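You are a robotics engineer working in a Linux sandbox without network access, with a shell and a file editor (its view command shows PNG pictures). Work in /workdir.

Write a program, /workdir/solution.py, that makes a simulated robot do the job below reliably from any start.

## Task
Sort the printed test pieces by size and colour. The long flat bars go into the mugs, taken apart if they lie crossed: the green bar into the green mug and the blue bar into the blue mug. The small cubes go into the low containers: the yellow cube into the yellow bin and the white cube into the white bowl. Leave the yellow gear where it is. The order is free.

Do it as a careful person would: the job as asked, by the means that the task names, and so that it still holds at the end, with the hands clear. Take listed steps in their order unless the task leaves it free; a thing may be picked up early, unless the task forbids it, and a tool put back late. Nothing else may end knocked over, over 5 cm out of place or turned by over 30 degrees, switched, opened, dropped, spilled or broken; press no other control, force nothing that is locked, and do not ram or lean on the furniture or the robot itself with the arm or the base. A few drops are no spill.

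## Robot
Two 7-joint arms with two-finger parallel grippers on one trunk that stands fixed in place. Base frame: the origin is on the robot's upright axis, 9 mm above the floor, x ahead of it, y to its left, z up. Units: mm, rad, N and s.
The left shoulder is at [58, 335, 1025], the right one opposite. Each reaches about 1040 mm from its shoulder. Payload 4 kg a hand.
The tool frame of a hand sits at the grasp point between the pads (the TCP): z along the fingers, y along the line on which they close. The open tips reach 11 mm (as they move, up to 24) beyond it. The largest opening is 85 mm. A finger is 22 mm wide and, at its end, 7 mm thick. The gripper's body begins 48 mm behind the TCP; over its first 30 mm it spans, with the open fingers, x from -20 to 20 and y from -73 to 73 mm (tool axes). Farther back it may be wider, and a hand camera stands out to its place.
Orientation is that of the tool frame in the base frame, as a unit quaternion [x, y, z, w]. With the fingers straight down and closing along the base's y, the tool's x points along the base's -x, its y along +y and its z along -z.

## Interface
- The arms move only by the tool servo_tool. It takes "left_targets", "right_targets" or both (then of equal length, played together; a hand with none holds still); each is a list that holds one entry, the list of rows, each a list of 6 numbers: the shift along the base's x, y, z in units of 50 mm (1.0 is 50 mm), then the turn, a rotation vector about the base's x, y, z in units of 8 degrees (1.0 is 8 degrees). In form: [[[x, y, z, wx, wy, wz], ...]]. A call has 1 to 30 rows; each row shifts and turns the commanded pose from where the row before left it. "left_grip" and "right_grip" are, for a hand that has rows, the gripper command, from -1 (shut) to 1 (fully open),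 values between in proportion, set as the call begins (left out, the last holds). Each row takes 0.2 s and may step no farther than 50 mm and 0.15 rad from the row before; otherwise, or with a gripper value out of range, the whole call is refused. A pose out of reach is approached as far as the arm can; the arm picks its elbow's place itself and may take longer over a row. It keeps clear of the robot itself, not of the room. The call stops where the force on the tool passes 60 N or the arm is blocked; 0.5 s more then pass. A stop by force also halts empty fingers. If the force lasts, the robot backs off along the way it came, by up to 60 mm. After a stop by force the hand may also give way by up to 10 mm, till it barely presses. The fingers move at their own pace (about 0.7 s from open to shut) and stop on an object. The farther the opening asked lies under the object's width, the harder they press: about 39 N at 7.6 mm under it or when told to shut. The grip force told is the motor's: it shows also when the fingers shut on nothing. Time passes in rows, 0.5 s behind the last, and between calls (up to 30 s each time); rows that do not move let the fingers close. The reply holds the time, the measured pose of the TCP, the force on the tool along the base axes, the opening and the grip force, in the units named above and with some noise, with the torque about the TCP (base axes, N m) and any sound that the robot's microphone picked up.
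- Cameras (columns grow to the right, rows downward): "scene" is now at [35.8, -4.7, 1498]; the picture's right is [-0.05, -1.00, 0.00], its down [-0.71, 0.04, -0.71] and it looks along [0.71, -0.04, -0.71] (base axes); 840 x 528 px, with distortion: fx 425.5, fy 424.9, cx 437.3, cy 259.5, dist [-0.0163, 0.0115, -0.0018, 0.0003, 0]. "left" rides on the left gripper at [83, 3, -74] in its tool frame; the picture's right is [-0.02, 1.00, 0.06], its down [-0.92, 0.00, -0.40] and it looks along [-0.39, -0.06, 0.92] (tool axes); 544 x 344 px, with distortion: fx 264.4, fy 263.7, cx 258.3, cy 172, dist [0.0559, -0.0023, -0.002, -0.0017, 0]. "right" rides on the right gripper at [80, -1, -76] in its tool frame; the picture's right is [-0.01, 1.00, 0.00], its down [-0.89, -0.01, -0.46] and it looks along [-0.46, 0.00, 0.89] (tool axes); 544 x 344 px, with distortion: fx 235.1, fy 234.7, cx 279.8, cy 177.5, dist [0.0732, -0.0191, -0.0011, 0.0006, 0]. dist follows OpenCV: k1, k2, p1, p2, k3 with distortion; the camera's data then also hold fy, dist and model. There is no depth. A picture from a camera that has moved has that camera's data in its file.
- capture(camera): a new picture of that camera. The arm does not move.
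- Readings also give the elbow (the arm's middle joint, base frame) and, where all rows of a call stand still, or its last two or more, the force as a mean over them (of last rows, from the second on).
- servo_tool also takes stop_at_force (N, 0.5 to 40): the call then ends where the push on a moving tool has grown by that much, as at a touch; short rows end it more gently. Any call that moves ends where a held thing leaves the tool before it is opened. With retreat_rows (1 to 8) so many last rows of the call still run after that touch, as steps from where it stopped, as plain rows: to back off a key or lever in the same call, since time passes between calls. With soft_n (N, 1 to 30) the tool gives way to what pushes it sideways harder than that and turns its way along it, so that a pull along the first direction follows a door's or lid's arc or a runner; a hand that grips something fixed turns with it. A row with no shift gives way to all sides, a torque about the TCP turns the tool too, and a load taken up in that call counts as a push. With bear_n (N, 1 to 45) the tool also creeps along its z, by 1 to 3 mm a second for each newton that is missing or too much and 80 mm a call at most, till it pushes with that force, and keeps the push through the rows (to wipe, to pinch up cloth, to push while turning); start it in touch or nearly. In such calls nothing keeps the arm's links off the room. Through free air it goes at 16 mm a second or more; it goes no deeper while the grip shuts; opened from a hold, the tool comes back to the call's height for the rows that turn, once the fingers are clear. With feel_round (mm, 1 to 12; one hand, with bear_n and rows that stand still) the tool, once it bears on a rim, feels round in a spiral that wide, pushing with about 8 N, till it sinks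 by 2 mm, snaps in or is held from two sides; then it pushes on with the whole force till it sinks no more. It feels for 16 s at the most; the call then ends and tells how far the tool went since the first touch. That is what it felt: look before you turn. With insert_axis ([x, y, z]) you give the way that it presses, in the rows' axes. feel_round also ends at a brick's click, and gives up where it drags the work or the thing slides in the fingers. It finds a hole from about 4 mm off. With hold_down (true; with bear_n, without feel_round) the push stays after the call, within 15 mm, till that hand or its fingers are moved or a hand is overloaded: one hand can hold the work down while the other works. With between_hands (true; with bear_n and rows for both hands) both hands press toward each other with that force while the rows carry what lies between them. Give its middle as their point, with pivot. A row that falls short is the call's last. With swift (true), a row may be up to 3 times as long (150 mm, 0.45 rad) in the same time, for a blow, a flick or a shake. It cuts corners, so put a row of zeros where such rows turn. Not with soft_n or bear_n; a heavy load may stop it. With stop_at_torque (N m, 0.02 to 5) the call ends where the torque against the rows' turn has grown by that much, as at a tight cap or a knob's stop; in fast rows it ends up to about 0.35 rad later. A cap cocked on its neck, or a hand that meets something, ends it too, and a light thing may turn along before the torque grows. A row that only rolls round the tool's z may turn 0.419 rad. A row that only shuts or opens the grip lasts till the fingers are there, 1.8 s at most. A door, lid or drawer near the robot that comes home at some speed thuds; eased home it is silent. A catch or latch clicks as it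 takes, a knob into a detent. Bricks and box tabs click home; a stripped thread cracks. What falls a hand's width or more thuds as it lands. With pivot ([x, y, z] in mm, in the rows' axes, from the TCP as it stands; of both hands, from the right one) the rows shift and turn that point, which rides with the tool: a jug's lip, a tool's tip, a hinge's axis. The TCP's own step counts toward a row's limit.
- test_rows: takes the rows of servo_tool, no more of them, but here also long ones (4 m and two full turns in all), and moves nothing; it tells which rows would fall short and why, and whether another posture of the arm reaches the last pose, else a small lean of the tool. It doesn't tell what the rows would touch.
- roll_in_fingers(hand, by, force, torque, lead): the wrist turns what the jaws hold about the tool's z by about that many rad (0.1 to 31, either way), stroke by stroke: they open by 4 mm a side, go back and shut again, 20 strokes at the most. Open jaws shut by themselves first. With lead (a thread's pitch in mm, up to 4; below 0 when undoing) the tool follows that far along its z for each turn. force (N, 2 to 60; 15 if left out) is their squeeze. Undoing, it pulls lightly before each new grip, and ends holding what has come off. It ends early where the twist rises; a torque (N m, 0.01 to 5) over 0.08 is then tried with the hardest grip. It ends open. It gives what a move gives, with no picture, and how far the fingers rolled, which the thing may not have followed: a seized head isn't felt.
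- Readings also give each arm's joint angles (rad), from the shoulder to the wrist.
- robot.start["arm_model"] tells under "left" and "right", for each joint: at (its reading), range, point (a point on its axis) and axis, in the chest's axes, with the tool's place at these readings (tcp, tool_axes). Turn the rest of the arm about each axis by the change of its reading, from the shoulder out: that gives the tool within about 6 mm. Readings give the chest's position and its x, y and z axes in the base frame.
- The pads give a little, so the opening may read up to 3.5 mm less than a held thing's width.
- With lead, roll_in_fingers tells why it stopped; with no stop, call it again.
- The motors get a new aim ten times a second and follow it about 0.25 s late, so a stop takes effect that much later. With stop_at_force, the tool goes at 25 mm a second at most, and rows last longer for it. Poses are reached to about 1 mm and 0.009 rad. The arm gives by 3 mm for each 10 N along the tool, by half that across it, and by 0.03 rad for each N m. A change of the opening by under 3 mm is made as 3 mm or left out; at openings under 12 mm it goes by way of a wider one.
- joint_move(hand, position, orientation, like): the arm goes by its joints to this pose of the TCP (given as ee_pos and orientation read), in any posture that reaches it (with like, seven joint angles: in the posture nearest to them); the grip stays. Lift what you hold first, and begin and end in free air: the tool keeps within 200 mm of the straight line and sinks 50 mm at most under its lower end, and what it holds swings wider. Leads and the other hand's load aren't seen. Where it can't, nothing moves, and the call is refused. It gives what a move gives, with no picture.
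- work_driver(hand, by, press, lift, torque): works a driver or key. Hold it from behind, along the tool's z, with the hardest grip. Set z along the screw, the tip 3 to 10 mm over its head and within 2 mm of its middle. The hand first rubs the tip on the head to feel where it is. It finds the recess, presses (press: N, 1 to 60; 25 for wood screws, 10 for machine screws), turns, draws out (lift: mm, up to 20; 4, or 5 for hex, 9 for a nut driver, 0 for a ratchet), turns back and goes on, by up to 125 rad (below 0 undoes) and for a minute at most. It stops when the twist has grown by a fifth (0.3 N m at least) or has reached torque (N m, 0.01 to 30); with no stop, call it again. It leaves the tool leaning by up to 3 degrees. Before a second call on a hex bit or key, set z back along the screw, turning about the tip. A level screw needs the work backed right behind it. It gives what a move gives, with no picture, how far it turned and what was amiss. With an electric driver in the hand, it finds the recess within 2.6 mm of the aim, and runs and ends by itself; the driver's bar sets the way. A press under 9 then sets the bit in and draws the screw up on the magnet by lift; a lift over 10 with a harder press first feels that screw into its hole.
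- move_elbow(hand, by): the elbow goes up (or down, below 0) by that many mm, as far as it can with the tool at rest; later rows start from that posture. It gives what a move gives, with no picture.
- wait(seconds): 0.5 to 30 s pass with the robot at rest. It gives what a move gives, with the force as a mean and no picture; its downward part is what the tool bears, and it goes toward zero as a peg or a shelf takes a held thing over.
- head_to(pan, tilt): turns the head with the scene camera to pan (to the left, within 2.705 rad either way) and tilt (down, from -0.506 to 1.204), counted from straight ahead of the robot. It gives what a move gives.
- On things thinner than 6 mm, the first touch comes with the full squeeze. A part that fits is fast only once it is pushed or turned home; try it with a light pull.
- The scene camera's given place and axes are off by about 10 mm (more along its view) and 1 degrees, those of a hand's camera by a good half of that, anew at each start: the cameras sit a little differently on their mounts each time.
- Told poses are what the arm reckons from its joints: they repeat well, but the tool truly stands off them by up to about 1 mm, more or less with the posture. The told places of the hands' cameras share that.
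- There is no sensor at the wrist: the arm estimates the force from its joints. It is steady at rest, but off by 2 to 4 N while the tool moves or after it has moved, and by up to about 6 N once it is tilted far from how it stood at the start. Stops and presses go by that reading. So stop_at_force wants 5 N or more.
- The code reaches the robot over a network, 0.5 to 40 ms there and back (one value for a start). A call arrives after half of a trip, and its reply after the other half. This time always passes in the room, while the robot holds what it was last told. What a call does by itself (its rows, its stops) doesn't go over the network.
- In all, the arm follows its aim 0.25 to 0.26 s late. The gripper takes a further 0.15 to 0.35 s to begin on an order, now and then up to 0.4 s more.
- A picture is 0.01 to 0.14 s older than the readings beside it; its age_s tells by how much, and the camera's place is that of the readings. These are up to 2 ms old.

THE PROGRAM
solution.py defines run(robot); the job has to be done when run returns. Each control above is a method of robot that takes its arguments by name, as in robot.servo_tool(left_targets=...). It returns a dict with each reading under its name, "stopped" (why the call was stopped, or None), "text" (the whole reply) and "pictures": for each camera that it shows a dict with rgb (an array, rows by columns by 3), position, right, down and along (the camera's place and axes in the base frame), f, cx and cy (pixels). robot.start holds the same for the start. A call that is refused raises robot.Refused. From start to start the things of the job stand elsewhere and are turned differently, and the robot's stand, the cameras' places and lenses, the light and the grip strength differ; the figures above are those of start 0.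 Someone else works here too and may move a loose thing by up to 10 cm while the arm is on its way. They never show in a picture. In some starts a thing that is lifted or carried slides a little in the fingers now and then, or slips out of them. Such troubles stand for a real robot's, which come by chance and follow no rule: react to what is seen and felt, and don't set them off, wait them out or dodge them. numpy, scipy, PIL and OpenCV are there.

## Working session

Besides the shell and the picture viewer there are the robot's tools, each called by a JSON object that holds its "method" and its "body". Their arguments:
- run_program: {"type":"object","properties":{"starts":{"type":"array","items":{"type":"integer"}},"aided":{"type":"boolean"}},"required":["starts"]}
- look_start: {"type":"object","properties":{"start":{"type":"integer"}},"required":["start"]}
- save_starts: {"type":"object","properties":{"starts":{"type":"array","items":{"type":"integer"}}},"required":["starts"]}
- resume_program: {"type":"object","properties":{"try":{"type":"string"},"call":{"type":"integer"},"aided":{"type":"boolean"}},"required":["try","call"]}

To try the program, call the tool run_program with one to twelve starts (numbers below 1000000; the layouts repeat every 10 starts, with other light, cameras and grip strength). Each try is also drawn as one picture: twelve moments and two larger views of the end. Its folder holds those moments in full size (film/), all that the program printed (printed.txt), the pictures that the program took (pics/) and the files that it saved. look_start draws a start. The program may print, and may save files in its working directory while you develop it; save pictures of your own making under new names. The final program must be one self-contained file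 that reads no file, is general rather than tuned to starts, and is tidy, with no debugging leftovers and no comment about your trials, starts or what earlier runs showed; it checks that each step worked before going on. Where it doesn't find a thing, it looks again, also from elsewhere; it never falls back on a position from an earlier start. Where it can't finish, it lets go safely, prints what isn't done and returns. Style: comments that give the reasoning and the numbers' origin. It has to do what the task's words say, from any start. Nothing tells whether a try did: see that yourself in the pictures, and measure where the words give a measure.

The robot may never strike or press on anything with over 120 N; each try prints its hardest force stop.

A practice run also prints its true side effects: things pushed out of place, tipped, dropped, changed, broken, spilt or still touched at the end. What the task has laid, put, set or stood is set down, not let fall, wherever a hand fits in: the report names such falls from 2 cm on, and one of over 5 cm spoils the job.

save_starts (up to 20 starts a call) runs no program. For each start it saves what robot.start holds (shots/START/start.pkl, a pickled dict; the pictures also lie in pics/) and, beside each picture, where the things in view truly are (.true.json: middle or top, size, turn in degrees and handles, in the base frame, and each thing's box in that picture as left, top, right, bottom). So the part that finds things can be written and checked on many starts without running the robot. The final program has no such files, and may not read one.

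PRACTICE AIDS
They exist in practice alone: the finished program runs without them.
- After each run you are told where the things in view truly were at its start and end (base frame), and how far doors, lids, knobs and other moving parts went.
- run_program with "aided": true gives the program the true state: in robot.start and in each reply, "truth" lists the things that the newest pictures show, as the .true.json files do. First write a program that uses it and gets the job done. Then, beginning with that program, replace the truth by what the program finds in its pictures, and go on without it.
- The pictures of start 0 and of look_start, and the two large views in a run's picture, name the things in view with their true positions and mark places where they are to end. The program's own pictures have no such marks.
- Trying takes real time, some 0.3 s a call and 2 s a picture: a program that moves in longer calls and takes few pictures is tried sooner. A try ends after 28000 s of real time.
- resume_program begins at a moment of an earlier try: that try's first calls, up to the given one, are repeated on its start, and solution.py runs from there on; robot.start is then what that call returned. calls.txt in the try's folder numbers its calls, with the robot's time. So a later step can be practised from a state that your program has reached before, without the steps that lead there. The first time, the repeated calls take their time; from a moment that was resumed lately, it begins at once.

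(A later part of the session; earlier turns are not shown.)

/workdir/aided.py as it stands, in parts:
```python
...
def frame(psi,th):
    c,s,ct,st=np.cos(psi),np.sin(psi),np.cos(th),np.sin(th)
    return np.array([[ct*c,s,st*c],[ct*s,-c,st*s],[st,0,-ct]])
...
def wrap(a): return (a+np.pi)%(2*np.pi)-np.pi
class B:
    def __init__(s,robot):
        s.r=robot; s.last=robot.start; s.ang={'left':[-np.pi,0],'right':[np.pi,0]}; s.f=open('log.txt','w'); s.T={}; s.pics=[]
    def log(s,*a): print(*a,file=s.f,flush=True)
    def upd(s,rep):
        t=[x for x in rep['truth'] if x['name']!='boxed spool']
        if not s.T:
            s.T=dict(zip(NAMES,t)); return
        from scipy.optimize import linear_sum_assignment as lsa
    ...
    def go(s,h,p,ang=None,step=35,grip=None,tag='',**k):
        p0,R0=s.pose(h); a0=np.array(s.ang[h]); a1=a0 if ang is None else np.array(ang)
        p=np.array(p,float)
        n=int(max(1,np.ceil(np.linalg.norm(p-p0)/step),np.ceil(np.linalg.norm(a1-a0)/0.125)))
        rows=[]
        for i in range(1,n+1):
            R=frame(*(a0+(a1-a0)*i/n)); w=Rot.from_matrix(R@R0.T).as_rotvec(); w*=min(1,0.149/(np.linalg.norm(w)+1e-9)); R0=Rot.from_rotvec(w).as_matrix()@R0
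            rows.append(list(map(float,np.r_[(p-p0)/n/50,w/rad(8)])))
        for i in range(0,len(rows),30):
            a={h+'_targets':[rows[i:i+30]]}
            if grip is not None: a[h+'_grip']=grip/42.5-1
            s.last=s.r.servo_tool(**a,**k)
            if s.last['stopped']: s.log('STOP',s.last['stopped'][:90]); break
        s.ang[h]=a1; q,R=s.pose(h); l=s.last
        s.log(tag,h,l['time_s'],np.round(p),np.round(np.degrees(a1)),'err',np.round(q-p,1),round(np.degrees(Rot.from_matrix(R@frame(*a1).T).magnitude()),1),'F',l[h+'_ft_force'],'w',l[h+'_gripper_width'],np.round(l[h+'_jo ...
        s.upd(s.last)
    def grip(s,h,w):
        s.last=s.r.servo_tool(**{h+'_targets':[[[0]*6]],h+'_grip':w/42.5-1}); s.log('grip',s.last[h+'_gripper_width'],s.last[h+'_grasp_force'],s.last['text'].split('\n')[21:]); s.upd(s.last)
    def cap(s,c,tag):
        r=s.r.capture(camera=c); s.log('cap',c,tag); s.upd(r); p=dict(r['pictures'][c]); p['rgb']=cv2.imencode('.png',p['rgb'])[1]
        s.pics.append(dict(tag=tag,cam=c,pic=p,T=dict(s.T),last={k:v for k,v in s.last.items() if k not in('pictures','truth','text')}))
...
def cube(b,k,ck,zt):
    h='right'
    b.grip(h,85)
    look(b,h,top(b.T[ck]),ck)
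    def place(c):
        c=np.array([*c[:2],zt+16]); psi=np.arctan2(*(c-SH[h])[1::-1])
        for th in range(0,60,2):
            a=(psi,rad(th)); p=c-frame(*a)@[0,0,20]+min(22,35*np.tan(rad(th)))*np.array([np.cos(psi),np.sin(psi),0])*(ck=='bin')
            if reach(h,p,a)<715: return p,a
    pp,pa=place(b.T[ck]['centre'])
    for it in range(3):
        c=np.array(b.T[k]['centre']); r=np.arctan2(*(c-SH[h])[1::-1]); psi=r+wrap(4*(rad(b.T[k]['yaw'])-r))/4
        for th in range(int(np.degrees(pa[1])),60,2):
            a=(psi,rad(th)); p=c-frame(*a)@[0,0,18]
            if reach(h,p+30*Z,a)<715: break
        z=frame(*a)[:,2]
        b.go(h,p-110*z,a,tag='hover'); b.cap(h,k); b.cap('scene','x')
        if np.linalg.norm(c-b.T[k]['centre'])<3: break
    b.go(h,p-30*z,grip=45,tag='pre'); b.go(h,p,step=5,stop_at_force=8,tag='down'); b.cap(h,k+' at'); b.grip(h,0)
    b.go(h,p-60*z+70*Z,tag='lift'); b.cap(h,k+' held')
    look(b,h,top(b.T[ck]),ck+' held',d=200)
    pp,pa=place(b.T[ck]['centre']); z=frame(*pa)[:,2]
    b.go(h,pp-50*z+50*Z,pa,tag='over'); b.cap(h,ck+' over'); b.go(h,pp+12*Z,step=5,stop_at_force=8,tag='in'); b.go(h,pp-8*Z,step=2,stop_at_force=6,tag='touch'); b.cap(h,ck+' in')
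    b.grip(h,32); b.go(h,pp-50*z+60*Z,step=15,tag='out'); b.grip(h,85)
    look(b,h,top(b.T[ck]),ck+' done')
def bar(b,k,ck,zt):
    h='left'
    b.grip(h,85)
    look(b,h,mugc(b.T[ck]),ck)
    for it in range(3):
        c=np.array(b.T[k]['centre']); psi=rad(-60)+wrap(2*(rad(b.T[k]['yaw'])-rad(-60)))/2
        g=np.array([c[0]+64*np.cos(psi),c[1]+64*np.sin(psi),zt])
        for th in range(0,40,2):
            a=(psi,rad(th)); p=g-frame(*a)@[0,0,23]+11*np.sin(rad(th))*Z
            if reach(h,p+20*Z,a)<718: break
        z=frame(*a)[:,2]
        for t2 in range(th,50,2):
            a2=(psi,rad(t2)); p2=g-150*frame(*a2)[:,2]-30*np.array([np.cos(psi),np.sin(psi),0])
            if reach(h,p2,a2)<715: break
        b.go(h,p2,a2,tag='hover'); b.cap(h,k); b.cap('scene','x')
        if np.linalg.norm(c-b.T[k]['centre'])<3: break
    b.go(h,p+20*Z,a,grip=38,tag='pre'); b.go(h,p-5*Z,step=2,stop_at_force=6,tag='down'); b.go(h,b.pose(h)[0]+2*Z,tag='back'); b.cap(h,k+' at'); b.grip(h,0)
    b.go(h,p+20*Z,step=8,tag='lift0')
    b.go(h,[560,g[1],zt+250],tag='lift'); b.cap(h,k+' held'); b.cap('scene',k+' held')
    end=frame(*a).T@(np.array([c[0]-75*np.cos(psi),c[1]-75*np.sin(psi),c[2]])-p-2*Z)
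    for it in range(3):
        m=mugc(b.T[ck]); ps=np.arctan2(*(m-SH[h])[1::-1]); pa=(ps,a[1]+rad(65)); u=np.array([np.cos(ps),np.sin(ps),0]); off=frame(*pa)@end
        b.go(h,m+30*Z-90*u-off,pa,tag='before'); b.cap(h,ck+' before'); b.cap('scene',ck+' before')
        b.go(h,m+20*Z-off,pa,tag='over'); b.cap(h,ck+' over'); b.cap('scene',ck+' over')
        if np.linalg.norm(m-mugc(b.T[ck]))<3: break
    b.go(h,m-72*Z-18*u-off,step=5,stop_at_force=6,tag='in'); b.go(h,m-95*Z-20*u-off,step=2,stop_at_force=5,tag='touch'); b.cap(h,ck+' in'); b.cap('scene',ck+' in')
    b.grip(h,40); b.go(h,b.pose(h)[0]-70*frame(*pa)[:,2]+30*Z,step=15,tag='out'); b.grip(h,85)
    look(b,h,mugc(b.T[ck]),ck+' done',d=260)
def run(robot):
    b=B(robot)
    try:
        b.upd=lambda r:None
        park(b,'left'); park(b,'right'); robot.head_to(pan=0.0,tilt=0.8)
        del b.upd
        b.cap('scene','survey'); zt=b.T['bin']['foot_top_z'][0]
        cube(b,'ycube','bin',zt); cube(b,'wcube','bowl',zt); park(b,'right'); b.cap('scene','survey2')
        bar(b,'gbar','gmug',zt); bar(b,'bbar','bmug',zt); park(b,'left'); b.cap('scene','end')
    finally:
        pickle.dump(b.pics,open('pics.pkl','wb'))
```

```bash
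cd /workdir; sed -e "s/\['chest.*//" -e "s/\[.head.*//" -e 's/\.0\b//g' runs/003_start0/log.txt | grep -v '^cap' | cut -c1-190 | sed -n '1,34p;60,130p'
```

```text
park left 4.7 [ 330.  450. 1080.] [-30.   0.] err [-0.4  0.8  0.2] 0.5 F [-1, 0.3, -0.1] w 85.1 [-0.9 -0.  -0.5  1.8 -0.   1.4  1. ] [  48.  324. 1445.] []
park right 9.5 [ 330. -450. 1080.] [30.  0.] err [0.1 0.4 0.3] 0.3 F [-0.3, 2.4, 0.9] w 85.1 [-0.6 -0.  -0.1  1.8 -0.   1.4  1. ] [  46. -327. 1445.] []
grip 85.1 0.1 
look bin right 15.2 [ 770. -190.  944.] [11. 24.] err [ 1.4  0.7 -0.2] 0.4 F [-2, -0.1, -0.2] w 85.1 [ 0.1  0.8 -0.2  1.1  0.2  0.9 -0.1] [ 360. -299. 1318.] []
hover right 17.2 [634.  -1. 875.] [ 2. 14.] err [-0.7 -2.   0. ] 0.5 F [1.7, 1.1, 1.3] w 85.1 [ 0.6  0.8 -0.   1.2  0.2  0.9 -0.6] [ 323. -167. 1310.] []
pre right 18.4 [653.  -0. 798.] [ 2. 14.] err [0.7 0.6 0.6] 0.5 F [-1.1, 1.9, 0.2] w 45.2 [ 0.6  1.  -0.   1.1  0.2  0.8 -0.6] [ 357. -151. 1263.] []
down right 20.3 [661.  -0. 768.] [ 2. 14.] err [-0.6 -0.1 -0.8] 0.2 F [-2.8, 1.1, 2.5] w 45.2 [ 0.6  1.   0.   1.2  0.2  0.8 -0.6] [ 367. -145. 1245.] []
grip 20.1 38.9 
lift right 23.1 [646.  -1. 897.] [ 2. 14.] err [-0.3  0.4 -0.2] 0.2 F [-1.4, 0.6, 0.9] w 20.1 [ 0.6  0.8 -0.   1.1  0.2  1.  -0.6] [ 328. -169. 1307.] []
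      * ycube [651, 0, 879] -88 0 [869, 889] in tool [ 0.8 -0.1 18.2]
look bin held right 25.1 [ 772. -190.  914.] [11. 24.] err [ 0.6  1.  -0.3] 0.3 F [0, 1.2, 0.7] w 20.1 [ 0.1  0.8 -0.2  1.1  0.2  0.8 -0.1] [ 369. -301. 1309.] []
      * ycube [780, -187, 898] -78 10 [886, 909] in tool [ 1.1 -0.2 17.3]
over right 26.4 [ 817. -181.  875.] [11. 14.] err [ 0.2 -0.8  0.3] 0.2 F [0.2, 1.8, 0.2] w 20.1 [ 0.2  1.1 -0.2  0.5  0.2  1.2 -0. ] [ 439. -274. 1198.] []
      * ycube [822, -180, 858] -79 0 [848, 868] in tool [ 0.7 -0.5 17.9]
in right 30.5 [ 829. -178.  788.] [11. 14.] err [-1.5 -0.3 -0. ] 0.2 F [-0.5, 0.5, 1.4] w 20.1 [ 0.2  1.3 -0.1  0.5  0.2  1.1 -0. ] [ 456. -271. 1154.] []
      * ycube [832, -178, 771] -79 0 [761, 781] in tool [ 0.3  0.4 18. ]
      * bin [824, -177, 779] 112 0 [741, 816] in tool [-5.1 -2.1  8.4]
STOP stopped in row 7 (right hand): the force on the tool changed by as much as was asked; the 
touch right 32.4 [ 829. -178.  768.] [11. 14.] err [-0.   0.5 19. ] 0.4 F [-0.9, 1.2, -0.1] w 20.1 [ 0.2  1.3 -0.1  0.5  0.1  1.1 -0. ] [ 458. -269. 1146.] []
      * ycube [834, -177, 770] -79 1 [760, 780] in tool [ 1.   0.3 18.1]
      * bin [825, -176, 779] 112 0 [741, 816] in tool [-5.3 -2.4  7.4]
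grip 20.1 0.1 
out right 39.9 [ 817. -181.  885.] [11. 14.] err [-0.6 -0.1 -1.3] 0.1 F [-1.6, 0.2, -2] w 20.5 [ 0.2  1.1 -0.1  0.5  0.1  1.3 -0. ] [ 439. -274. 1199.] []
      * ycube [822, -180, 849] -78 1 [839, 860] in tool [-2.9  0.4 34.9]
      * bin [814, -180, 874] 111 1 [835, 912] in tool [-4.5 -1.2  8.8]
grip 20.5 0.1 
look bin done right 49 [ 759. -191. 1041.] [12. 24.] err [-0.7  0.   0. ] 0.4 F [-4.2, 0.6, 0.4] w 20.5 [ 0.1  0.7 -0.2  0.9  0.1  1.1 -0.1] [ 333. -302. 1344.] []
      * ycube [769, -189, 1008] -78 11 [996, 1020] in tool [-3.3  0.  34.4]
      * bin [757, -190, 1031] 111 11 [981, 1080] in tool [-4.8 -1.5  8.5]
grip 20.5 0 
look bowl right 55.1 [ 598. -174.  925.] [17. 24.] err [ 0.4  0.5 -0.1] 0.2 F [-2.2, 1.5, 0.1] w 20.9 [ 0.2  0.5 -0.2  1.8  0.2  0.5 -0.1] [ 248. -304. 1400.] []
      * ycube [603, -172, 890] -73 11 [878, 902] in tool [-9.8 -0.3 33.5]
      * bin [597, -173, 914] 116 11 [865, 964] in tool [-5.5 -1.   9.2]
hover right 57.4 [615. -41. 879.] [9. 0.] err [-0.1 -1.3  0.3] 0.2 F [-0.3, -0.1, 0] w 20.9 [ 0.4  0.9 -0.1  1.   0.1  1.3 -0.4] [ 361. -198. 1287.] []
pre left 94.5 [663.  72. 784.] [-94.   0.] err [-0.6 -0.4 -1. ] 0.2 F [0.1, 0, -1.5] w 38 [ 0.2  1.2 -0.6  0.9  0.6  1.2  0.9] [ 439.  266. 1196.] []
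STOP stopped in row 13 (left hand): the force on the tool changed by as much as was asked; the 
down left 97.9 [663.  72. 759.] [-94.   0.] err [-0.1  0.1  5. ] 0 F [-1.2, 0.2, 0] w 38 [ 0.2  1.2 -0.6  0.9  0.6  1.2  0.9] [ 443.  266. 1188.] []
back left 98.6 [662.  72. 766.] [-94.   0.] err [-0.1 -0.1 -0.1] 0.2 F [-0.2, 0, -0.2] w 38 [ 0.2  1.2 -0.6  0.9  0.6  1.2  0.9] [ 442.  266. 1189.] []
grip 20.1 38.7 
lift0 left 101.1 [663.  72. 784.] [-94.   0.] err [-0.5  0.  -0.1] 0.1 F [0.5, 0.8, -0.6] w 20.1 [ 0.2  1.2 -0.6  0.9  0.6  1.2  0.9] [ 438.  267. 1199.] []
      * gbar [667, 136, 765] -94 0 [763, 767] in tool [-64.   -0.5  18.8]
lift left 103 [560.  72. 991.] [-94.   0.] err [0.  0.1 0.3] 0.2 F [-0.5, 0.6, -0.7] w 20.1 [ 0.1  0.8 -0.7  1.1  0.5  1.5  0.9] [ 343.  297. 1335.] []
      * gbar [564, 136, 973] -94 0 [970, 975] in tool [-63.9   0.4  18.1]
before left 106.6 [ 797.  187. 1000.] [-11.  65.] err [-0.3  0.7  0.9] 0.2 F [1.8, 0.5, -0.6] w 20.1 [ 0.1  0.7 -0.2  1.7 -0.2 -0.4  0.2] [ 317.  318. 1358.] []
      * gbar [787, 189, 936] -11 65 [867, 1004] in tool [-62.8   0.1  19. ]
over left 107.7 [885. 169. 990.] [-11.  65.] err [ 1.  -1.5 -0.8] 0.2 F [0.3, 0.8, 0.7] w 20.1 [ 0.1  0.8 -0.1  1.4 -0.2 -0.2  0.3] [ 369.  295. 1308.] []
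      * gbar [876, 169, 924] -11 65 [855, 993] in tool [-63.4   0.5  18.3]
in left 112.1 [867. 172. 898.] [-11.  65.] err [-1.1  0.8 -0.4] 0.1 F [1.9, 0, 0.7] w 20.1 [ 0.1  1.  -0.2  1.5 -0.1 -0.5  0.2] [ 402.  305. 1268.] []
      * gbar [857, 175, 832] -11 65 [763, 901] in tool [-63.4   0.2  19.3]
STOP stopped in row 12 (left hand): the force on the tool changed by as much as was asked; the 
touch left 115.3 [865. 173. 875.] [-11.  65.] err [0.7 0.4 6.9] 0.5 F [2.2, -0.1, 1.5] w 20.1 [ 0.1  1.  -0.2  1.5 -0.1 -0.5  0.2] [ 409.  304. 1259.] []
      * gbar [856, 175, 817] -11 64 [748, 885] in tool [-62.9   0.3  18.8]
grip 40.7 0.2 
      * gbar [859, 176, 810] -12 54 [748, 872] in tool [-67.8  -1.2  24.2]
out left 118.2 [804. 186. 941.] [-11.  65.] err [-1.  -0.1  0.2] 0.3 F [1.9, -0.6, 0.1] w 40.7 [ 0.1  0.8 -0.2  1.7 -0.1 -0.5  0.2] [ 355.  315. 1324.] []
grip 85.1 0 
look gmug done left 121.8 [787. 189. 994.] [-11.  24.] err [0.  0.6 0.3] 0.2 F [0.5, -0.2, -1.3] w 85.1 [ 0.2  0.8  0.2  0.9 -0.1  1.   0.1] [ 355.  261. 1317.] []
grip 85.1 0 
look bmug left 124.3 [749.   3. 964.] [-26.  24.] err [ 0.4  0.2 -0.3] 0.3 F [0.9, 1.2, -1.3] w 85.1 [ 0.5  0.9  0.1  0.8 -0.1  1.   0.1] [ 353.  185. 1290.] []
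hover left 125.8 [691. 112. 891.] [-44.   0.] err [ 0.6 -0.7  1. ] 0.2 F [0.5, -0.4, -0.7] w 85.1 [ 0.3  1.   0.   0.7 -0.   1.4  0.4] [ 399.  216. 1247.] []
pre left 127.7 [713.  92. 784.] [-44.   0.] err [-0.6  0.5 -0.6] 0.2 F [0.8, -0.4, -0.2] w 38 [ 0.4  1.2  0.   0.6 -0.   1.3  0.4] [ 430.  198. 1177.] []
STOP stopped in row 13 (left hand): the force on the tool changed by as much as was asked; the 
down left 131.1 [713.  92. 759.] [-44.   0.] err [-0.3  0.7  4.8] 0.2 F [-0.1, -0.1, -0.2] w 38 [ 0.4  1.2  0.   0.7 -0.   1.3  0.4] [ 432.  197. 1170.] []
back left 131.8 [713.  92. 766.] [-44.   0.] err [ 0.1 -0.2  0.5] 0.3 F [0.1, 0.1, -0.7] w 38 [ 0.4  1.2  0.   0.7 -0.   1.3  0.4] [ 431.  197. 1171.] []
grip 20.1 38.8 
lift0 left 134.5 [713.  92. 784.] [-44.   0.] err [ 0.2  0.2 -0.2] 0.3 F [-0.3, -0.3, -0.8] w 20.1 [ 0.4  1.2  0.   0.7 -0.   1.3  0.4] [ 429.  200. 1179.] []
      * bbar [668, 136, 760] -44 0 [758, 763] in tool [-63.4  -0.5  23.5]
lift left 136.7 [560.  92. 991.] [-44.   0.] err [-1.2  0.4 -0.1] 0.1 F [-0.9, -1, -0.3] w 20.1 [ 0.4  0.6  0.   1.2 -0.   1.4  0.3] [ 284.  229. 1366.] []
      * bbar [513, 136, 968] -44 0 [966, 971] in tool [-63.5   0.1  23. ]
before left 139.5 [7.530e+02 1.000e+00 1.002e+03] [-26.  65.] err [0.4 0.4 0.1] 0.2 F [1.6, 0.8, -0.6] w 20.1 [ 0.3  0.7 -0.2  1.7 -0.2 -0.4  0.3] [ 317.  257. 1350.] []
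      * bbar [752, 3, 933] -25 69 [862, 1003] in tool [-63.2  -0.3  27.3]
over left 140.7 [834. -37. 992.] [-26.  65.] err [-0.3  0.1  0.5] 0.4 F [0.3, -0.1, 0.3] w 20.1 [ 0.4  0.9 -0.1  1.3 -0.3 -0.2  0.4] [ 360.  222. 1299.] []
      * bbar [833, -37, 923] -26 69 [852, 993] in tool [-63.2   0.2  28.3]
in left 145.1 [818. -30. 900.] [-26.  65.] err [ 1.4 -0.2 -1.5] 0.3 F [1.1, -0.1, 0.8] w 20.1 [ 0.3  1.  -0.2  1.4 -0.2 -0.4  0.4] [ 397.  229. 1256.] []
      * bbar [818, -29, 829] -25 68 [758, 899] in tool [-63.3  -0.3  28. ]
STOP stopped in row 9 (left hand): the force on the tool changed by as much as was asked; the c
touch left 147.4 [816. -29. 877.] [-26.  65.] err [ 1.5 -0.5 11.1] 0.3 F [3, 1, 0.9] w 20.1 [ 0.3  1.  -0.2  1.4 -0.2 -0.4  0.4] [ 401.  229. 1249.] []
      * bbar [816, -28, 819] -25 68 [748, 889] in tool [-63.3  -0.3  26.9]
grip 40.7 0.1 
      * bbar [813, -26, 810] -20 54 [748, 872] in tool [-72.9  -0.8  27.6]
out left 150.7 [761.  -2. 947.] [-26.  65.] err [-0.4  0.7  0.4] 0.3 F [1.8, 0, 0.6] w 40.7 [ 0.3  0.8 -0.3  1.7 -0.2 -0.5  0.3] [ 354.  258. 1317.] []
grip 85.1 0 
look bmug done left 154.3 [748.   4. 994.] [-26.  24.] err [ 0.1  0.1 -0.7] 0.4 F [0.5, -0.2, 0.2] w 85.1 [ 0.5  0.9  0.2  0.8 -0.2  1.1  0.1] [ 343.  179. 1297.] []
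park left 159.2 [ 330.  450. 1080.] [-30.   0.] err [ 0.9 -0.3  0.1] 0.4 F [0.9, 0, -0.8] w 85.1 [-0.  -0.   0.4  1.8  0.   1.4  0.9] [  45.  335. 1445.] []
```

View /workdir/runs/003_start0/film.png

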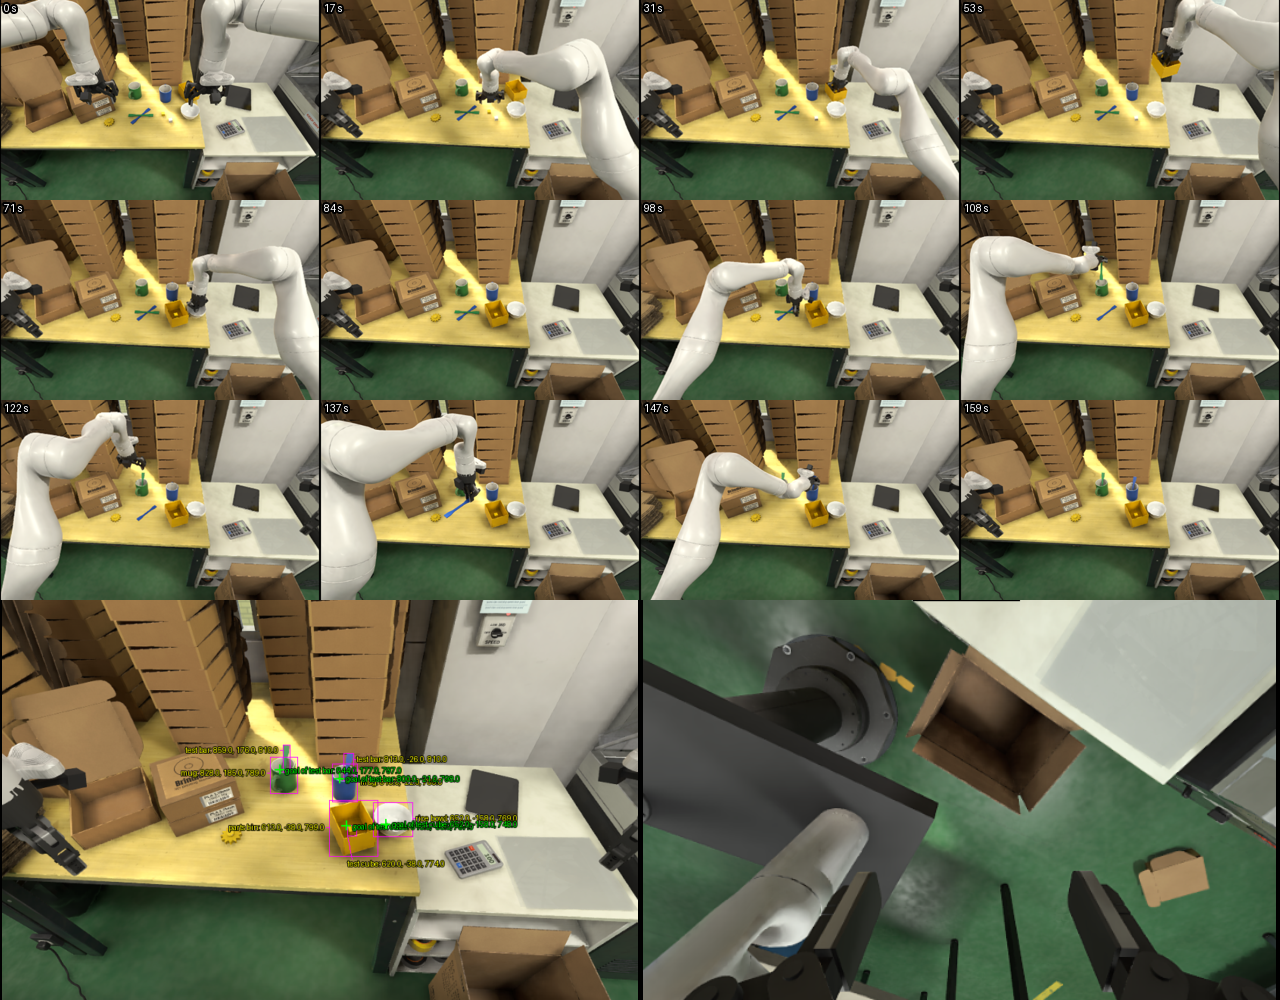

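```bash
cd /workdir; python3 - <<'EOF'
s=open('aided.py').read()
s=s.replace("; b.cap('scene','x')","").replace("; b.cap('scene',ck+' before')","").replace("; b.cap('scene',ck+' over')","").replace("; b.cap('scene',ck+' in')","").replace("; b.cap('scene','survey2')","")
s=s.replace("c=np.array([*c[:2],zt+16])","c=np.array([*c[:2],zt+(16 if ck=='bowl' else 48)])")
s=s.replace("p=c-frame(*a)@[0,0,18]","p=c+3*Z-frame(*a)@[0,0,24.5]").replace("p=c-frame(*a)@[0,0,20]+min(22,35*","p=c+3*Z-frame(*a)@[0,0,24.5]+min(22,35*").replace("b.grip(h,32)","b.grip(h,25)")
s=s.replace(",[x for x in l['text'].split('\\n')[22:] if not x.startswith('stopped')])",",extra(l))").replace(",s.last['text'].split('\\n')[21:])",",extra(s.last))")
s=s.replace("class B:","np.set_printoptions(suppress=True)\ndef extra(l): return ' '.join('!!'+x for x in l['text'].split('\\n') if not x.startswith(('time_s','left_','right_','left joints','right joints','chest','head','stopped')))\nclass B:")
s=s.replace("s.last['stopped'][:90]","s.last['stopped']")
open('aided.py','w').write(s)
EOF
cp aided.py solution.py
```

```text
(no output)
```

{"method": "run_program", "body": {"starts": [1,2,3,4,5,6,7,8,9,10], "aided": true}}

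```text
start 1: the program ran to its end; ended at 154 s after 105 calls; force stops 0; side effects: none; picture: runs/004_start1/film.png
truly, at the start (base frame, mm): test bar middle [631.0, 202.0, 758.0], turned -94.0 degrees; mug middle [805.0, 251.0, 799.0], turned -34.0 degrees; test bar middle [631.0, 202.0, 754.0], turned -44.0 degrees; mug middle [834.0, 65.0, 799.0], turned 115.0 degrees; test cube middle [737.0, 36.0, 762.0], turned -180.0 degrees; parts bin middle [844.0, -99.0, 787.0], turned -30.0 degrees; test cube middle [676.0, 28.0, 762.0], turned -175.0 degrees; rice bowl middle [604.0, -155.0, 779.0], turned 38.0 degrees; printed gear middle [593.0, 385.0, 761.0], turned -94.0 degrees
truly, at the end (base frame, mm): test bar middle [561.0, 163.0, 754.0], turned -45.0 degrees; mug middle [805.0, 251.0, 799.0], turned -34.0 degrees; test bar middle [855.0, 44.0, 821.0], turned -23.0 degrees; mug middle [834.0, 65.0, 799.0], turned 115.0 degrees; test cube middle [866.0, -109.0, 765.0], turned -153.0 degrees; parts bin middle [844.0, -99.0, 787.0], turned -30.0 degrees; test cube middle [604.0, -155.0, 766.0], turned -162.0 degrees; rice bowl middle [604.0, -155.0, 779.0], turned 38.0 degrees; printed gear middle [593.0, 385.0, 761.0], turned -94.0 degrees
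truly, parts that move: mailer box lid turns from 0 (shut) to 150 (open) degrees: 109.6 at the start, 109.6 to 118 on the way, 109.6 at the end

start 2: the program ran to its end; ended at 145 s after 105 calls; force stops 0; side effects: none; picture: runs/004_start2/film.png
truly, at the start (base frame, mm): test bar middle [707.0, 103.0, 764.0], turned -93.0 degrees; mug middle [851.0, 122.0, 806.0], turned -177.0 degrees; test bar middle [707.0, 103.0, 760.0], turned -43.0 degrees; mug middle [876.0, -8.0, 806.0], turned 160.0 degrees; test cube middle [746.0, 28.0, 768.0], turned 162.0 degrees; parts bin middle [893.0, -157.0, 796.0], turned 61.0 degrees; test cube middle [538.0, -202.0, 768.0], turned 151.0 degrees; rice bowl middle [671.0, -125.0, 784.0], turned 98.0 degrees; printed gear middle [668.0, 286.0, 767.0], turned -93.0 degrees
truly, at the end (base frame, mm): test bar middle [557.0, 61.0, 760.0], turned -109.0 degrees; mug middle [851.0, 122.0, 806.0], turned -177.0 degrees; test bar middle [657.0, 96.0, 760.0], turned -42.0 degrees; mug middle [876.0, -8.0, 806.0], turned 160.0 degrees; test cube middle [904.0, -149.0, 771.0], turned 96.0 degrees; parts bin middle [893.0, -157.0, 796.0], turned 61.0 degrees; test cube middle [672.0, -125.0, 772.0], turned -161.0 degrees; rice bowl middle [671.0, -125.0, 784.0], turned 98.0 degrees
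truly, parts that move: mailer box lid turns from 0 (shut) to 150 (open) degrees: 110.4 at the start, 110.4 to 110.4 on the way, 110.4 at the end; near end flap turns from 0 (shut) to 170 (open) degrees: 100 at the start, 100 to 100 on the way, 100 at the end; mailer box lid turns from 0 (shut) to 150 (open) degrees: 110.4 at the start, 110.4 to 110.4 on the way, 110.4 at the end; mailer box lid turns from 0 (shut) to 150 (open) degrees: 110.6 at the start, 110.6 to 110.6 on the way, 110.6 at the end

start 3: the program ran to its end; ended at 145 s after 105 calls; force stops 0; side effects: none; picture: runs/004_start3/film.png
truly, at the start (base frame, mm): test bar middle [658.0, 211.0, 748.0], turned -84.0 degrees; mug middle [807.0, 300.0, 789.0], turned -150.0 degrees; test bar middle [658.0, 211.0, 744.0], turned -34.0 degrees; mug middle [849.0, 102.0, 789.0], turned 82.0 degrees; test cube middle [680.0, 100.0, 752.0], turned 16.0 degrees; parts bin middle [853.0, -65.0, 779.0], turned 88.0 degrees; test cube middle [523.0, 180.0, 752.0], turned 13.0 degrees; rice bowl middle [605.0, -42.0, 769.0], turned -155.0 degrees; printed gear middle [588.0, 384.0, 752.0], turned -84.0 degrees; boxed spool middle [741.0, 473.0, 845.0], turned -76.0 degrees
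truly, at the end (base frame, mm): test bar middle [836.0, 309.0, 811.0], turned -4.0 degrees; mug middle [807.0, 300.0, 789.0], turned -150.0 degrees; test bar middle [860.0, 81.0, 811.0], turned -17.0 degrees; mug middle [849.0, 102.0, 789.0], turned 82.0 degrees; test cube middle [836.0, -70.0, 755.0], turned -28.0 degrees; parts bin middle [852.0, -65.0, 779.0], turned 88.0 degrees; test cube middle [524.0, 253.0, 752.0], turned 16.0 degrees; rice bowl middle [605.0, -42.0, 769.0], turned -155.0 degrees; printed gear middle [588.0, 384.0, 752.0], turned -84.0 degrees
truly, parts that move: mailer box lid turns from 0 (shut) to 150 (open) degrees: 110.3 at the start, 110.3 to 118 on the way, 110.3 at the end; mailer box lid turns from 0 (shut) to 150 (open) degrees: 110.3 at the start, 110.3 to 110.3 on the way, 110.3 at the end; mailer box lid turns from 0 (shut) to 150 (open) degrees: 111.8 at the start, 111.8 to 111.8 on the way, 111.8 at the end

start 4: the program ran to its end; ended at 159 s after 105 calls; force stops 0; side effects: none; picture: runs/004_start4/film.png
truly, at the start (base frame, mm): test bar middle [669.0, 66.0, 756.0], turned -96.0 degrees; mug middle [937.0, 73.0, 797.0], turned -110.0 degrees; test bar middle [669.0, 66.0, 752.0], turned -46.0 degrees; mug middle [919.0, -88.0, 797.0], turned 98.0 degrees; test cube middle [584.0, 2.0, 760.0], turned -130.0 degrees; parts bin middle [910.0, -237.0, 785.0], turned 165.0 degrees; test cube middle [790.0, -49.0, 760.0], turned 27.0 degrees; rice bowl middle [772.0, -162.0, 777.0], turned 80.0 degrees; printed gear middle [640.0, 251.0, 759.0], turned -96.0 degrees
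truly, at the end (base frame, mm): test bar middle [956.0, 87.0, 819.0], turned -17.0 degrees; mug middle [937.0, 73.0, 797.0], turned -110.0 degrees; test bar middle [663.0, 59.0, 752.0], turned -54.0 degrees; mug middle [919.0, -88.0, 797.0], turned 98.0 degrees; test cube middle [581.0, 68.0, 760.0], turned -135.0 degrees; parts bin middle [910.0, -237.0, 785.0], turned 165.0 degrees; test cube middle [771.0, -161.0, 764.0], turned 14.0 degrees; rice bowl middle [772.0, -162.0, 777.0], turned 80.0 degrees
truly, parts that move: mailer box lid turns from 0 (shut) to 150 (open) degrees: 109.8 at the start, 109.8 to 109.8 on the way, 109.8 at the end

start 5: the program ran to its end; ended at 154 s after 105 calls; force stops 0; side effects: none; picture: runs/004_start5/film.png
truly, at the start (base frame, mm): test bar middle [735.0, 102.0, 748.0], turned -96.0 degrees; mug middle [944.0, 116.0, 790.0], turned -67.0 degrees; test bar middle [735.0, 102.0, 744.0], turned -46.0 degrees; mug middle [855.0, -32.0, 790.0], turned 176.0 degrees; test cube middle [558.0, -26.0, 752.0], turned 170.0 degrees; parts bin middle [885.0, -217.0, 779.0], turned -173.0 degrees; test cube middle [614.0, 23.0, 752.0], turned 10.0 degrees; rice bowl middle [683.0, -185.0, 769.0], turned 159.0 degrees; printed gear middle [703.0, 286.0, 751.0], turned -96.0 degrees
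truly, at the end (base frame, mm): test bar middle [950.0, 129.0, 811.0], turned -9.0 degrees; mug middle [944.0, 116.0, 790.0], turned -67.0 degrees; test bar middle [885.0, -39.0, 811.0], turned -21.0 degrees; mug middle [855.0, -32.0, 790.0], turned 176.0 degrees; test cube middle [897.0, -221.0, 755.0], turned -171.0 degrees; parts bin middle [885.0, -217.0, 779.0], turned -173.0 degrees; test cube middle [683.0, -185.0, 756.0], turned 14.0 degrees; rice bowl middle [683.0, -185.0, 769.0], turned 159.0 degrees
truly, parts that move: mailer box lid turns from 0 (shut) to 150 (open) degrees: 110.5 at the start, 110.5 to 110.5 on the way, 110.5 at the end; mailer box lid turns from 0 (shut) to 150 (open) degrees: 110.5 at the start, 110.5 to 110.5 on the way, 110.5 at the end; mailer box lid turns from 0 (shut) to 150 (open) degrees: 112.2 at the start, 112.2 to 112.2 on the way, 112.2 at the end

start 6: the program ran to its end; ended at 149 s after 105 calls; force stops 0; side effects: none; picture: runs/004_start6/film.png
truly, at the start (base frame, mm): test bar middle [660.0, 27.0, 761.0], turned -95.0 degrees; mug middle [879.0, 15.0, 803.0], turned 171.0 degrees; test bar middle [660.0, 27.0, 757.0], turned -45.0 degrees; mug middle [878.0, -105.0, 803.0], turned 162.0 degrees; test cube middle [780.0, -66.0, 765.0], turned 8.0 degrees; parts bin middle [765.0, -235.0, 791.0], turned -169.0 degrees; test cube middle [558.0, -13.0, 765.0], turned 47.0 degrees; rice bowl middle [613.0, -220.0, 781.0], turned 69.0 degrees; printed gear middle [625.0, 211.0, 764.0], turned -95.0 degrees
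truly, at the end (base frame, mm): test bar middle [909.0, 8.0, 824.0], turned -19.0 degrees; mug middle [879.0, 15.0, 803.0], turned 171.0 degrees; test bar middle [908.0, -116.0, 824.0], turned -30.0 degrees; mug middle [878.0, -105.0, 803.0], turned 162.0 degrees; test cube middle [733.0, -239.0, 768.0], turned 10.0 degrees; parts bin middle [765.0, -235.0, 791.0], turned -169.0 degrees; test cube middle [611.0, -220.0, 769.0], turned 12.0 degrees; rice bowl middle [613.0, -220.0, 781.0], turned 69.0 degrees
truly, parts that move: near end flap turns from 0 (shut) to 170 (open) degrees: 100 at the start, 100 to 100 on the way, 100 at the end; mailer box lid turns from 0 (shut) to 150 (open) degrees: 109.9 at the start, 109.9 to 109.9 on the way, 109.9 at the end; mailer box lid turns from 0 (shut) to 150 (open) degrees: 109.9 at the start, 109.9 to 109.9 on the way, 109.9 at the end; mailer box lid turns from 0 (shut) to 150 (open) degrees: 109.9 at the start, 109.9 to 109.9 on the way, 109.9 at the end

start 7: the program ran to its end; ended at 142 s after 105 calls; force stops 0; side effects: none; picture: runs/004_start7/film.png
truly, at the start (base frame, mm): test bar middle [661.0, 175.0, 749.0], turned -89.0 degrees; mug middle [772.0, 179.0, 791.0], turned -84.0 degrees; test bar middle [661.0, 175.0, 745.0], turned -39.0 degrees; mug middle [909.0, 55.0, 791.0], turned 49.0 degrees; test cube middle [585.0, -6.0, 753.0], turned 145.0 degrees; parts bin middle [806.0, -114.0, 779.0], turned -72.0 degrees; test cube middle [588.0, -52.0, 753.0], turned -110.0 degrees; rice bowl middle [644.0, -136.0, 770.0], turned -5.0 degrees
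truly, at the end (base frame, mm): test bar middle [792.0, 194.0, 812.0], turned -10.0 degrees; mug middle [781.0, 177.0, 791.0], turned -82.0 degrees; test bar middle [661.0, 175.0, 745.0], turned -39.0 degrees; mug middle [909.0, 55.0, 791.0], turned 49.0 degrees; test cube middle [821.0, -117.0, 756.0], turned 104.0 degrees; parts bin middle [806.0, -114.0, 779.0], turned -72.0 degrees; test cube middle [644.0, -135.0, 757.0], turned -161.0 degrees; rice bowl middle [644.0, -136.0, 770.0], turned -5.0 degrees; printed gear middle [609.0, 354.0, 752.0], turned -89.0 degrees
truly, parts that move: mailer box lid turns from 0 (shut) to 150 (open) degrees: 118 at the start, 109.6 to 118 on the way, 109.6 at the end

start 8: the program ran to its end; ended at 139 s after 105 calls; force stops 0; side effects: none; picture: runs/004_start8/film.png
truly, at the start (base frame, mm): test bar middle [584.0, -39.0, 751.0], turned -97.0 degrees; mug middle [793.0, -26.0, 792.0], turned 52.0 degrees; test bar middle [584.0, -39.0, 747.0], turned -47.0 degrees; mug middle [728.0, -201.0, 792.0], turned -2.0 degrees; test cube middle [671.0, -101.0, 755.0], turned -177.0 degrees; parts bin middle [716.0, -313.0, 779.0], turned -100.0 degrees; test cube middle [492.0, -98.0, 755.0], turned 179.0 degrees; rice bowl middle [544.0, -284.0, 771.0], turned 112.0 degrees; printed gear middle [555.0, 146.0, 754.0], turned -97.0 degrees; boxed spool middle [716.0, 252.0, 848.0], turned -113.0 degrees; boxed spool middle [716.0, 252.0, 779.0], turned -115.0 degrees
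truly, at the end (base frame, mm): test bar middle [794.0, -47.0, 814.0], turned -26.0 degrees; mug middle [793.0, -26.0, 792.0], turned 52.0 degrees; test bar middle [721.0, -209.0, 814.0], turned -41.0 degrees; mug middle [728.0, -201.0, 792.0], turned -2.0 degrees; test cube middle [642.0, -190.0, 755.0], turned -179.0 degrees; parts bin middle [716.0, -313.0, 779.0], turned -100.0 degrees; test cube middle [544.0, -282.0, 759.0], turned -174.0 degrees; rice bowl middle [544.0, -284.0, 771.0], turned 112.0 degrees

start 9: the program ran to its end; ended at 143 s after 105 calls; force stops 0; side effects: none; picture: runs/004_start9/film.png
truly, at the start (base frame, mm): test bar middle [699.0, 68.0, 763.0], turned -91.0 degrees; mug middle [911.0, 126.0, 805.0], turned -75.0 degrees; test bar middle [699.0, 68.0, 759.0], turned -41.0 degrees; mug middle [893.0, -62.0, 805.0], turned -174.0 degrees; test cube middle [618.0, -206.0, 767.0], turned 163.0 degrees; parts bin middle [836.0, -234.0, 793.0], turned -43.0 degrees; test cube middle [562.0, 38.0, 767.0], turned 118.0 degrees; rice bowl middle [565.0, -94.0, 783.0], turned 93.0 degrees; printed gear middle [652.0, 249.0, 766.0], turned -91.0 degrees
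truly, at the end (base frame, mm): test bar middle [920.0, 140.0, 826.0], turned -11.0 degrees; mug middle [911.0, 126.0, 805.0], turned -76.0 degrees; test bar middle [924.0, -64.0, 826.0], turned -25.0 degrees; mug middle [893.0, -62.0, 805.0], turned -174.0 degrees; test cube middle [847.0, -240.0, 770.0], turned 178.0 degrees; parts bin middle [836.0, -234.0, 793.0], turned -43.0 degrees; test cube middle [607.0, 96.0, 767.0], turned 112.0 degrees; rice bowl middle [565.0, -94.0, 783.0], turned 93.0 degrees
truly, parts that move: mailer box lid turns from 0 (shut) to 150 (open) degrees: 109.6 at the start, 109.6 to 109.6 on the way, 109.6 at the end

start 10: the program ran to its end; ended at 144 s after 105 calls; force stops 0; side effects: none; picture: runs/004_start10/film.png
truly, at the start (base frame, mm): test bar middle [667.0, 136.0, 747.0], turned -94.0 degrees; mug middle [828.0, 185.0, 789.0], turned 154.0 degrees; test bar middle [667.0, 136.0, 743.0], turned -44.0 degrees; mug middle [818.0, -22.0, 789.0], turned -3.0 degrees; test cube middle [665.0, 1.0, 751.0], turned -88.0 degrees; parts bin middle [825.0, -178.0, 779.0], turned 112.0 degrees; test cube middle [615.0, -40.0, 751.0], turned -171.0 degrees; rice bowl middle [653.0, -158.0, 769.0], turned -105.0 degrees; printed gear middle [628.0, 319.0, 751.0], turned -94.0 degrees
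truly, at the end (base frame, mm): test bar middle [858.0, 174.0, 810.0], turned -13.0 degrees; mug middle [828.0, 185.0, 789.0], turned 154.0 degrees; test bar middle [813.0, -26.0, 810.0], turned -20.0 degrees; mug middle [818.0, -22.0, 789.0], turned -3.0 degrees; test cube middle [828.0, -167.0, 754.0], turned -85.0 degrees; parts bin middle [825.0, -178.0, 779.0], turned 112.0 degrees; test cube middle [653.0, -158.0, 755.0], turned -163.0 degrees; rice bowl middle [653.0, -158.0, 769.0], turned -105.0 degrees
truly, parts that move: mailer box lid turns from 0 (shut) to 150 (open) degrees: 110.5 at the start, 110.5 to 110.5 on the way, 110.5 at the end
```

```bash
cd /workdir; cat > tmp/brief.py <<'EOF'
import sys,re
for s in sys.argv[1:]:
    print('=====',s); last=''; prev={}
    for l in open(f'runs/{s}/log.txt'):
        l=l.rstrip().replace('.0,',',').replace('.0]',']')
        if l.startswith('      *'):
            k=l.split()[1]; v=[float(x) for x in re.findall(r'-?[\d.]+',l.split('in tool')[1])]
            if k in prev and max(abs(a-b) for a,b in zip(v,prev[k]))<2.0: continue
            first=k not in prev
            prev[k]=v
            if last.startswith('grip') and not first: continue
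            if first and last.startswith('lift') and abs(v[1])<2 and 17<v[2]<29 and (abs(v[0])<3 or abs(v[0]+64)<3): continue
            print(last,'|',re.sub(' +',' ',l[7:]))
        elif '!!' in l: print(l[:30],l[l.index('!!'):]); last=' '.join(l.split()[:3])
        elif l.startswith('STOP'):
            if 'as much as' not in l: print(l[:150])
        else:
            last=l.split('[')[0][:28]
            m=re.search(r'err \[(.*?)\] ([\d.]+)',l)
            if m and 'touch' not in l and 'down' not in l and (max(abs(float(x)) for x in m[1].split())>4 or float(m[2])>1.5): print('ERR',re.sub(' +',' ',l)[:170])
EOF
python3 tmp/brief.py 004_start{1,2,3,4,5,6,7,8,9,10}
```

```text
===== 004_start1
grip 20.0 29.2 |  wcube [677, 27, 762] -175.0 0 [752, 772] in tool [ 0.3 0.4 26.9]
over right 58.8  |  wcube [603, -155, 867] -162.0 3 [857, 878] in tool [-0.9 -0.1 29.7]
STOP stopped in row 5 (left hand): the held thing left the tool; the commanded pose is now the measured one
ERR lift left 93.5 [ 560. 138. 1002.] [-94. 0.] err [ 27.7 0.3 -87.4] 0.3 F [-0.3, -1.3, -0.4] w 0.0 [ 0.2 0.7 -0.3 1.3 0.2 1.2 1.1] [ 337. 287. 1339.]
lift left 93.5  |  gbar [625, 189, 758] -97.0 177 [752, 763] in tool [-52.3 -34. 156.8]
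lift0 left 125.9  |  gbar [624, 189, 774] -97.0 162 [752, 797] in tool [-59.7 14.3 21.8]
lift left 128.6  |  gbar [561, 163, 754] -45.0 180 [752, 756] in tool [ -3. -4.8 247.3]
before left 133.3  |  bbar [789, 67, 943] -19.0 68 [873, 1013] in tool [-64.5 0.6 26.4]
===== 004_start2
STOP stopped in row 8 (left hand): the held thing left the tool; the commanded pose is now the measured one
ERR lift left 90.2 [ 560. 39. 1008.] [-93. 0.] err [ 17.1 0.7 -24.6] 0.1 F [1.5, -1.1, -1.3] w 0.0 [ 0.4 0.7 -0.2 1. 0.2 1.4 1. ] [ 324. 223. 1334.]
lift left 90.2  |  gbar [557, 61, 760] -109.0 0 [758, 762] in tool [-20.4 21.5 223.3]
lift0 left 120.8  |  bbar [708, 103, 779] -43.0 0 [776, 781] in tool [-63. -0.9 15.2]
STOP stopped in row 5 (left hand): the held thing left the tool; the commanded pose is now the measured one
ERR lift left 122.1 [ 560. 59. 1008.] [-43. 8.] err [ 104.2 1.5 -114.1] 0.3 F [-0.5, -0.1, -1.8] w 0.0 [ 0.5 0.9 0.3 1. -0.3 1.1 0.5] [ 344. 177. 1295.]
lift left 122.1  |  bbar [657, 96, 760] -42.0 0 [758, 762] in tool [-48. -20.5 128.4]
===== 004_start3
grip 20.1 31.5 |  ycube [679, 101, 752] 16.0 0 [742, 762] in tool [-1.6 0.5 27.3]
STOP stopped in row 2 (right hand): the held thing left the tool; the commanded pose is now the measured one
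over right 27.9 [838. -70. 910 !!heard: thud
over right 27.9 |  ycube [836, -70, 755] -28.0 90 [745, 765] in tool [-68.7 -0.5 137.7]
pre right 47.5  |  wcube [523, 209, 752] 14.0 0 [742, 762] in tool [ 5.8 -28.3 58.9]
down right 49.4  |  wcube [524, 253, 752] 16.0 0 [742, 762] in tool [ 18. -71.5 24.6]
===== 004_start4
pre right 20.8  |  ycube [581, 68, 760] -135.0 0 [750, 770] in tool [ 41.4 -44.5 81.3]
grip 20.1 40.4 |  wcube [790, -47, 760] 27.0 0 [750, 770] in tool [ 0.2 -1.9 27.2]
before left 100.8  |  gbar [885, 106, 944] -14.0 63 [876, 1012] in tool [-64.4 0.7 16.9]
grip 0.0 32.3 |  bbar [663, 59, 752] -54.0 0 [750, 754] in tool [-62.4 9.5 20.8]
===== 004_start5
lift0 left 90.2  |  gbar [736, 103, 768] -96.0 1 [765, 770] in tool [-62.9 -0.5 7. ]
lift0 left 127.7  |  bbar [733, 102, 759] -46.0 0 [757, 761] in tool [-63.5 0.4 11.2]
ERR out left 145.4 [826. -11. 928.] [-24. 77.] err [-2.1 1. -6.6] 0.2 F [0.5, 2.4, -0.6] w 40.1 [ 0. 1.2 -0.7 1.5 -0.1 -0.8 0.7] [ 444. 327. 1198.]
===== 004_start6
over right 56.6  |  wcube [612, -221, 867] 12.0 1 [857, 878] in tool [-1.3 0.4 30.7]
in left 100.1  |  gbar [912, 8, 843] -21.0 67 [773, 913] in tool [-65.5 -0.5 21.3]
===== 004_start7
ERR pre left 112.9 [711. 135. 786.] [-39. 0.] err [ 5.9 -2.6 27.2] 3.4 F [-7.8, 0.7, 31.8] w 38.2 [ 0.3 1.1 0.1 0.8 -0. 1.2 0.4] [ 416. 215. 1218.]
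pre left 112.9  |  gbar [792, 191, 813] -13.0 53 [751, 875] in tool [ 22. -92.9 5.7]
pre left 112.9  |  gmug [781, 175, 791] -82.0 2 [742, 840] in tool [ 22.8 -72.5 26.7]
down left 113.9  |  gbar [792, 194, 812] -10.0 54 [750, 874] in tool [ 18.8 -94.8 6.2]
down left 113.9  |  gmug [781, 177, 791] -82.0 0 [743, 838] in tool [ 20.1 -73.8 26.3]
===== 004_start8
pre right 17.3  |  ycube [655, -149, 755] -180.0 0 [745, 765] in tool [-19.5 47.2 57.9]
down right 19.2  |  ycube [642, -190, 755] -179.0 0 [745, 765] in tool [-33.7 87.3 27.1]
===== 004_start9
pre right 45.0  |  wcube [597, 84, 767] 116.0 0 [757, 777] in tool [ 52.4 -24.7 57.6]
down right 46.9  |  wcube [607, 96, 767] 112.0 0 [757, 777] in tool [ 67. -30.5 27.7]
lift0 left 85.0  |  gbar [699, 68, 782] -91.0 0 [779, 785] in tool [-63.7 -0. 14.5]
ERR out left 102.7 [863. 154. 952.] [-13. 69.] err [-1.5 0. -7.1] 0.3 F [-0.7, -1, -2.9] w 39.9 [-0.1 1. -0.5 1.5 -0.3 -0.5 0.7] [ 401. 366. 1268.]
lift0 left 118.8  |  bbar [700, 69, 777] -41.0 1 [774, 779] in tool [-63.2 -0.8 14.9]
===== 004_start10
```

```bash
cd /workdir; grep -B9 -A2 '^grip 0.0' runs/004_start4/log.txt | tail -12 | cut -c1-150; cat > tmp/data.py <<'EOF'
import pickle,cv2,numpy as np,glob
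def load(run):
    L=pickle.load(open(f'/workdir/runs/{run}/pics.pkl','rb'))
    for e in L: e['pic']['rgb']=cv2.imdecode(e['pic']['rgb'],1); e['run']=run
    return L
def sheet(ims,cols,path,scale=1):
    ims=[cv2.resize(i,None,fx=scale,fy=scale,interpolation=cv2.INTER_AREA if scale<1 else cv2.INTER_CUBIC) for i in ims]
    while len(ims)%cols: ims.append(np.zeros_like(ims[0]))
    cv2.imwrite(path,np.vstack([np.hstack(ims[i:i+cols]) for i in range(0,len(ims),cols)])[...,::-1])
RUNS=[f'004_start{i}' for i in range(1,11)]
EOF
cd tmp; python3 -c "
from data import *
L=[e for e in load('004_start10') if e['cam']!='scene']
ims=[]
for e in L:
    im=e['pic']['rgb'].copy(); cv2.putText(im,e['tag'],(5,30),0,1,(255,0,255),2); ims.append(im)
sheet(ims[:24],4,'a.png',0.7)
"
```

```text
look bmug left 121.9 [839. -64. 949.] [-27.  42.] err [-0.2  0.9 -1.3] 0.1 F [-1.7, 0.6, -2.0] w 85.1 [ 0.5  1.   0.1  0.8 -0.2  0.6  0.1] [ 377.  162
cap left bmug
hover left 124.4 [685.  49. 900.] [-46.   4.] err [ 1.2 -1.6  0.6] 0.3 F [0.3, 0.5, -1.5] w 85.1 [ 0.4  1.   0.   0.7 -0.1  1.4  0.4] [ 387.  190. 125
cap left bbar
pre left 125.7 [712.  21. 794.] [-46.   4.] err [-0.2 -0.2  0.4] 0.5 F [-0.3, -0.1, 0.2] w 38.0 [ 0.4  1.2  0.   0.6 -0.1  1.3  0.4] [ 420.  166. 1168
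STOP stopped in row 13 (left hand): the force on the tool changed by as much as was asked; the commanded pose now lies on the row's line, as far along
down left 129.1 [712.  21. 769.] [-46.   4.] err [-0.3  0.7  4.6] 0.1 F [-1.3, -0.5, 0.0] w 38.0 [ 0.4  1.2  0.   0.6 -0.1  1.2  0.4] [ 423.  167. 116
back left 129.8 [712.  22. 775.] [-46.   4.] err [ 0.  -0.1  0.1] 0.1 F [-0.5, 0.4, -1.3] w 38.0 [ 0.4  1.2  0.   0.6 -0.1  1.3  0.4] [ 422.  167. 116
cap left bbar at
grip 0.0 32.3 
      * bbar [663.0, 59.0, 752.0] -54.0 0 [750.0, 754.0] in tool [-62.4   9.5  20.8]
lift0 left 132.6 [712.  21. 794.] [-46.   4.] err [ 0.9  0.2 -0.5] 0.2 F [-1.4, -1.1, -1.1] w 0.0 [ 0.4  1.2  0.   0.6 -0.1  1.3  0.4] [ 420.  168. 11
```

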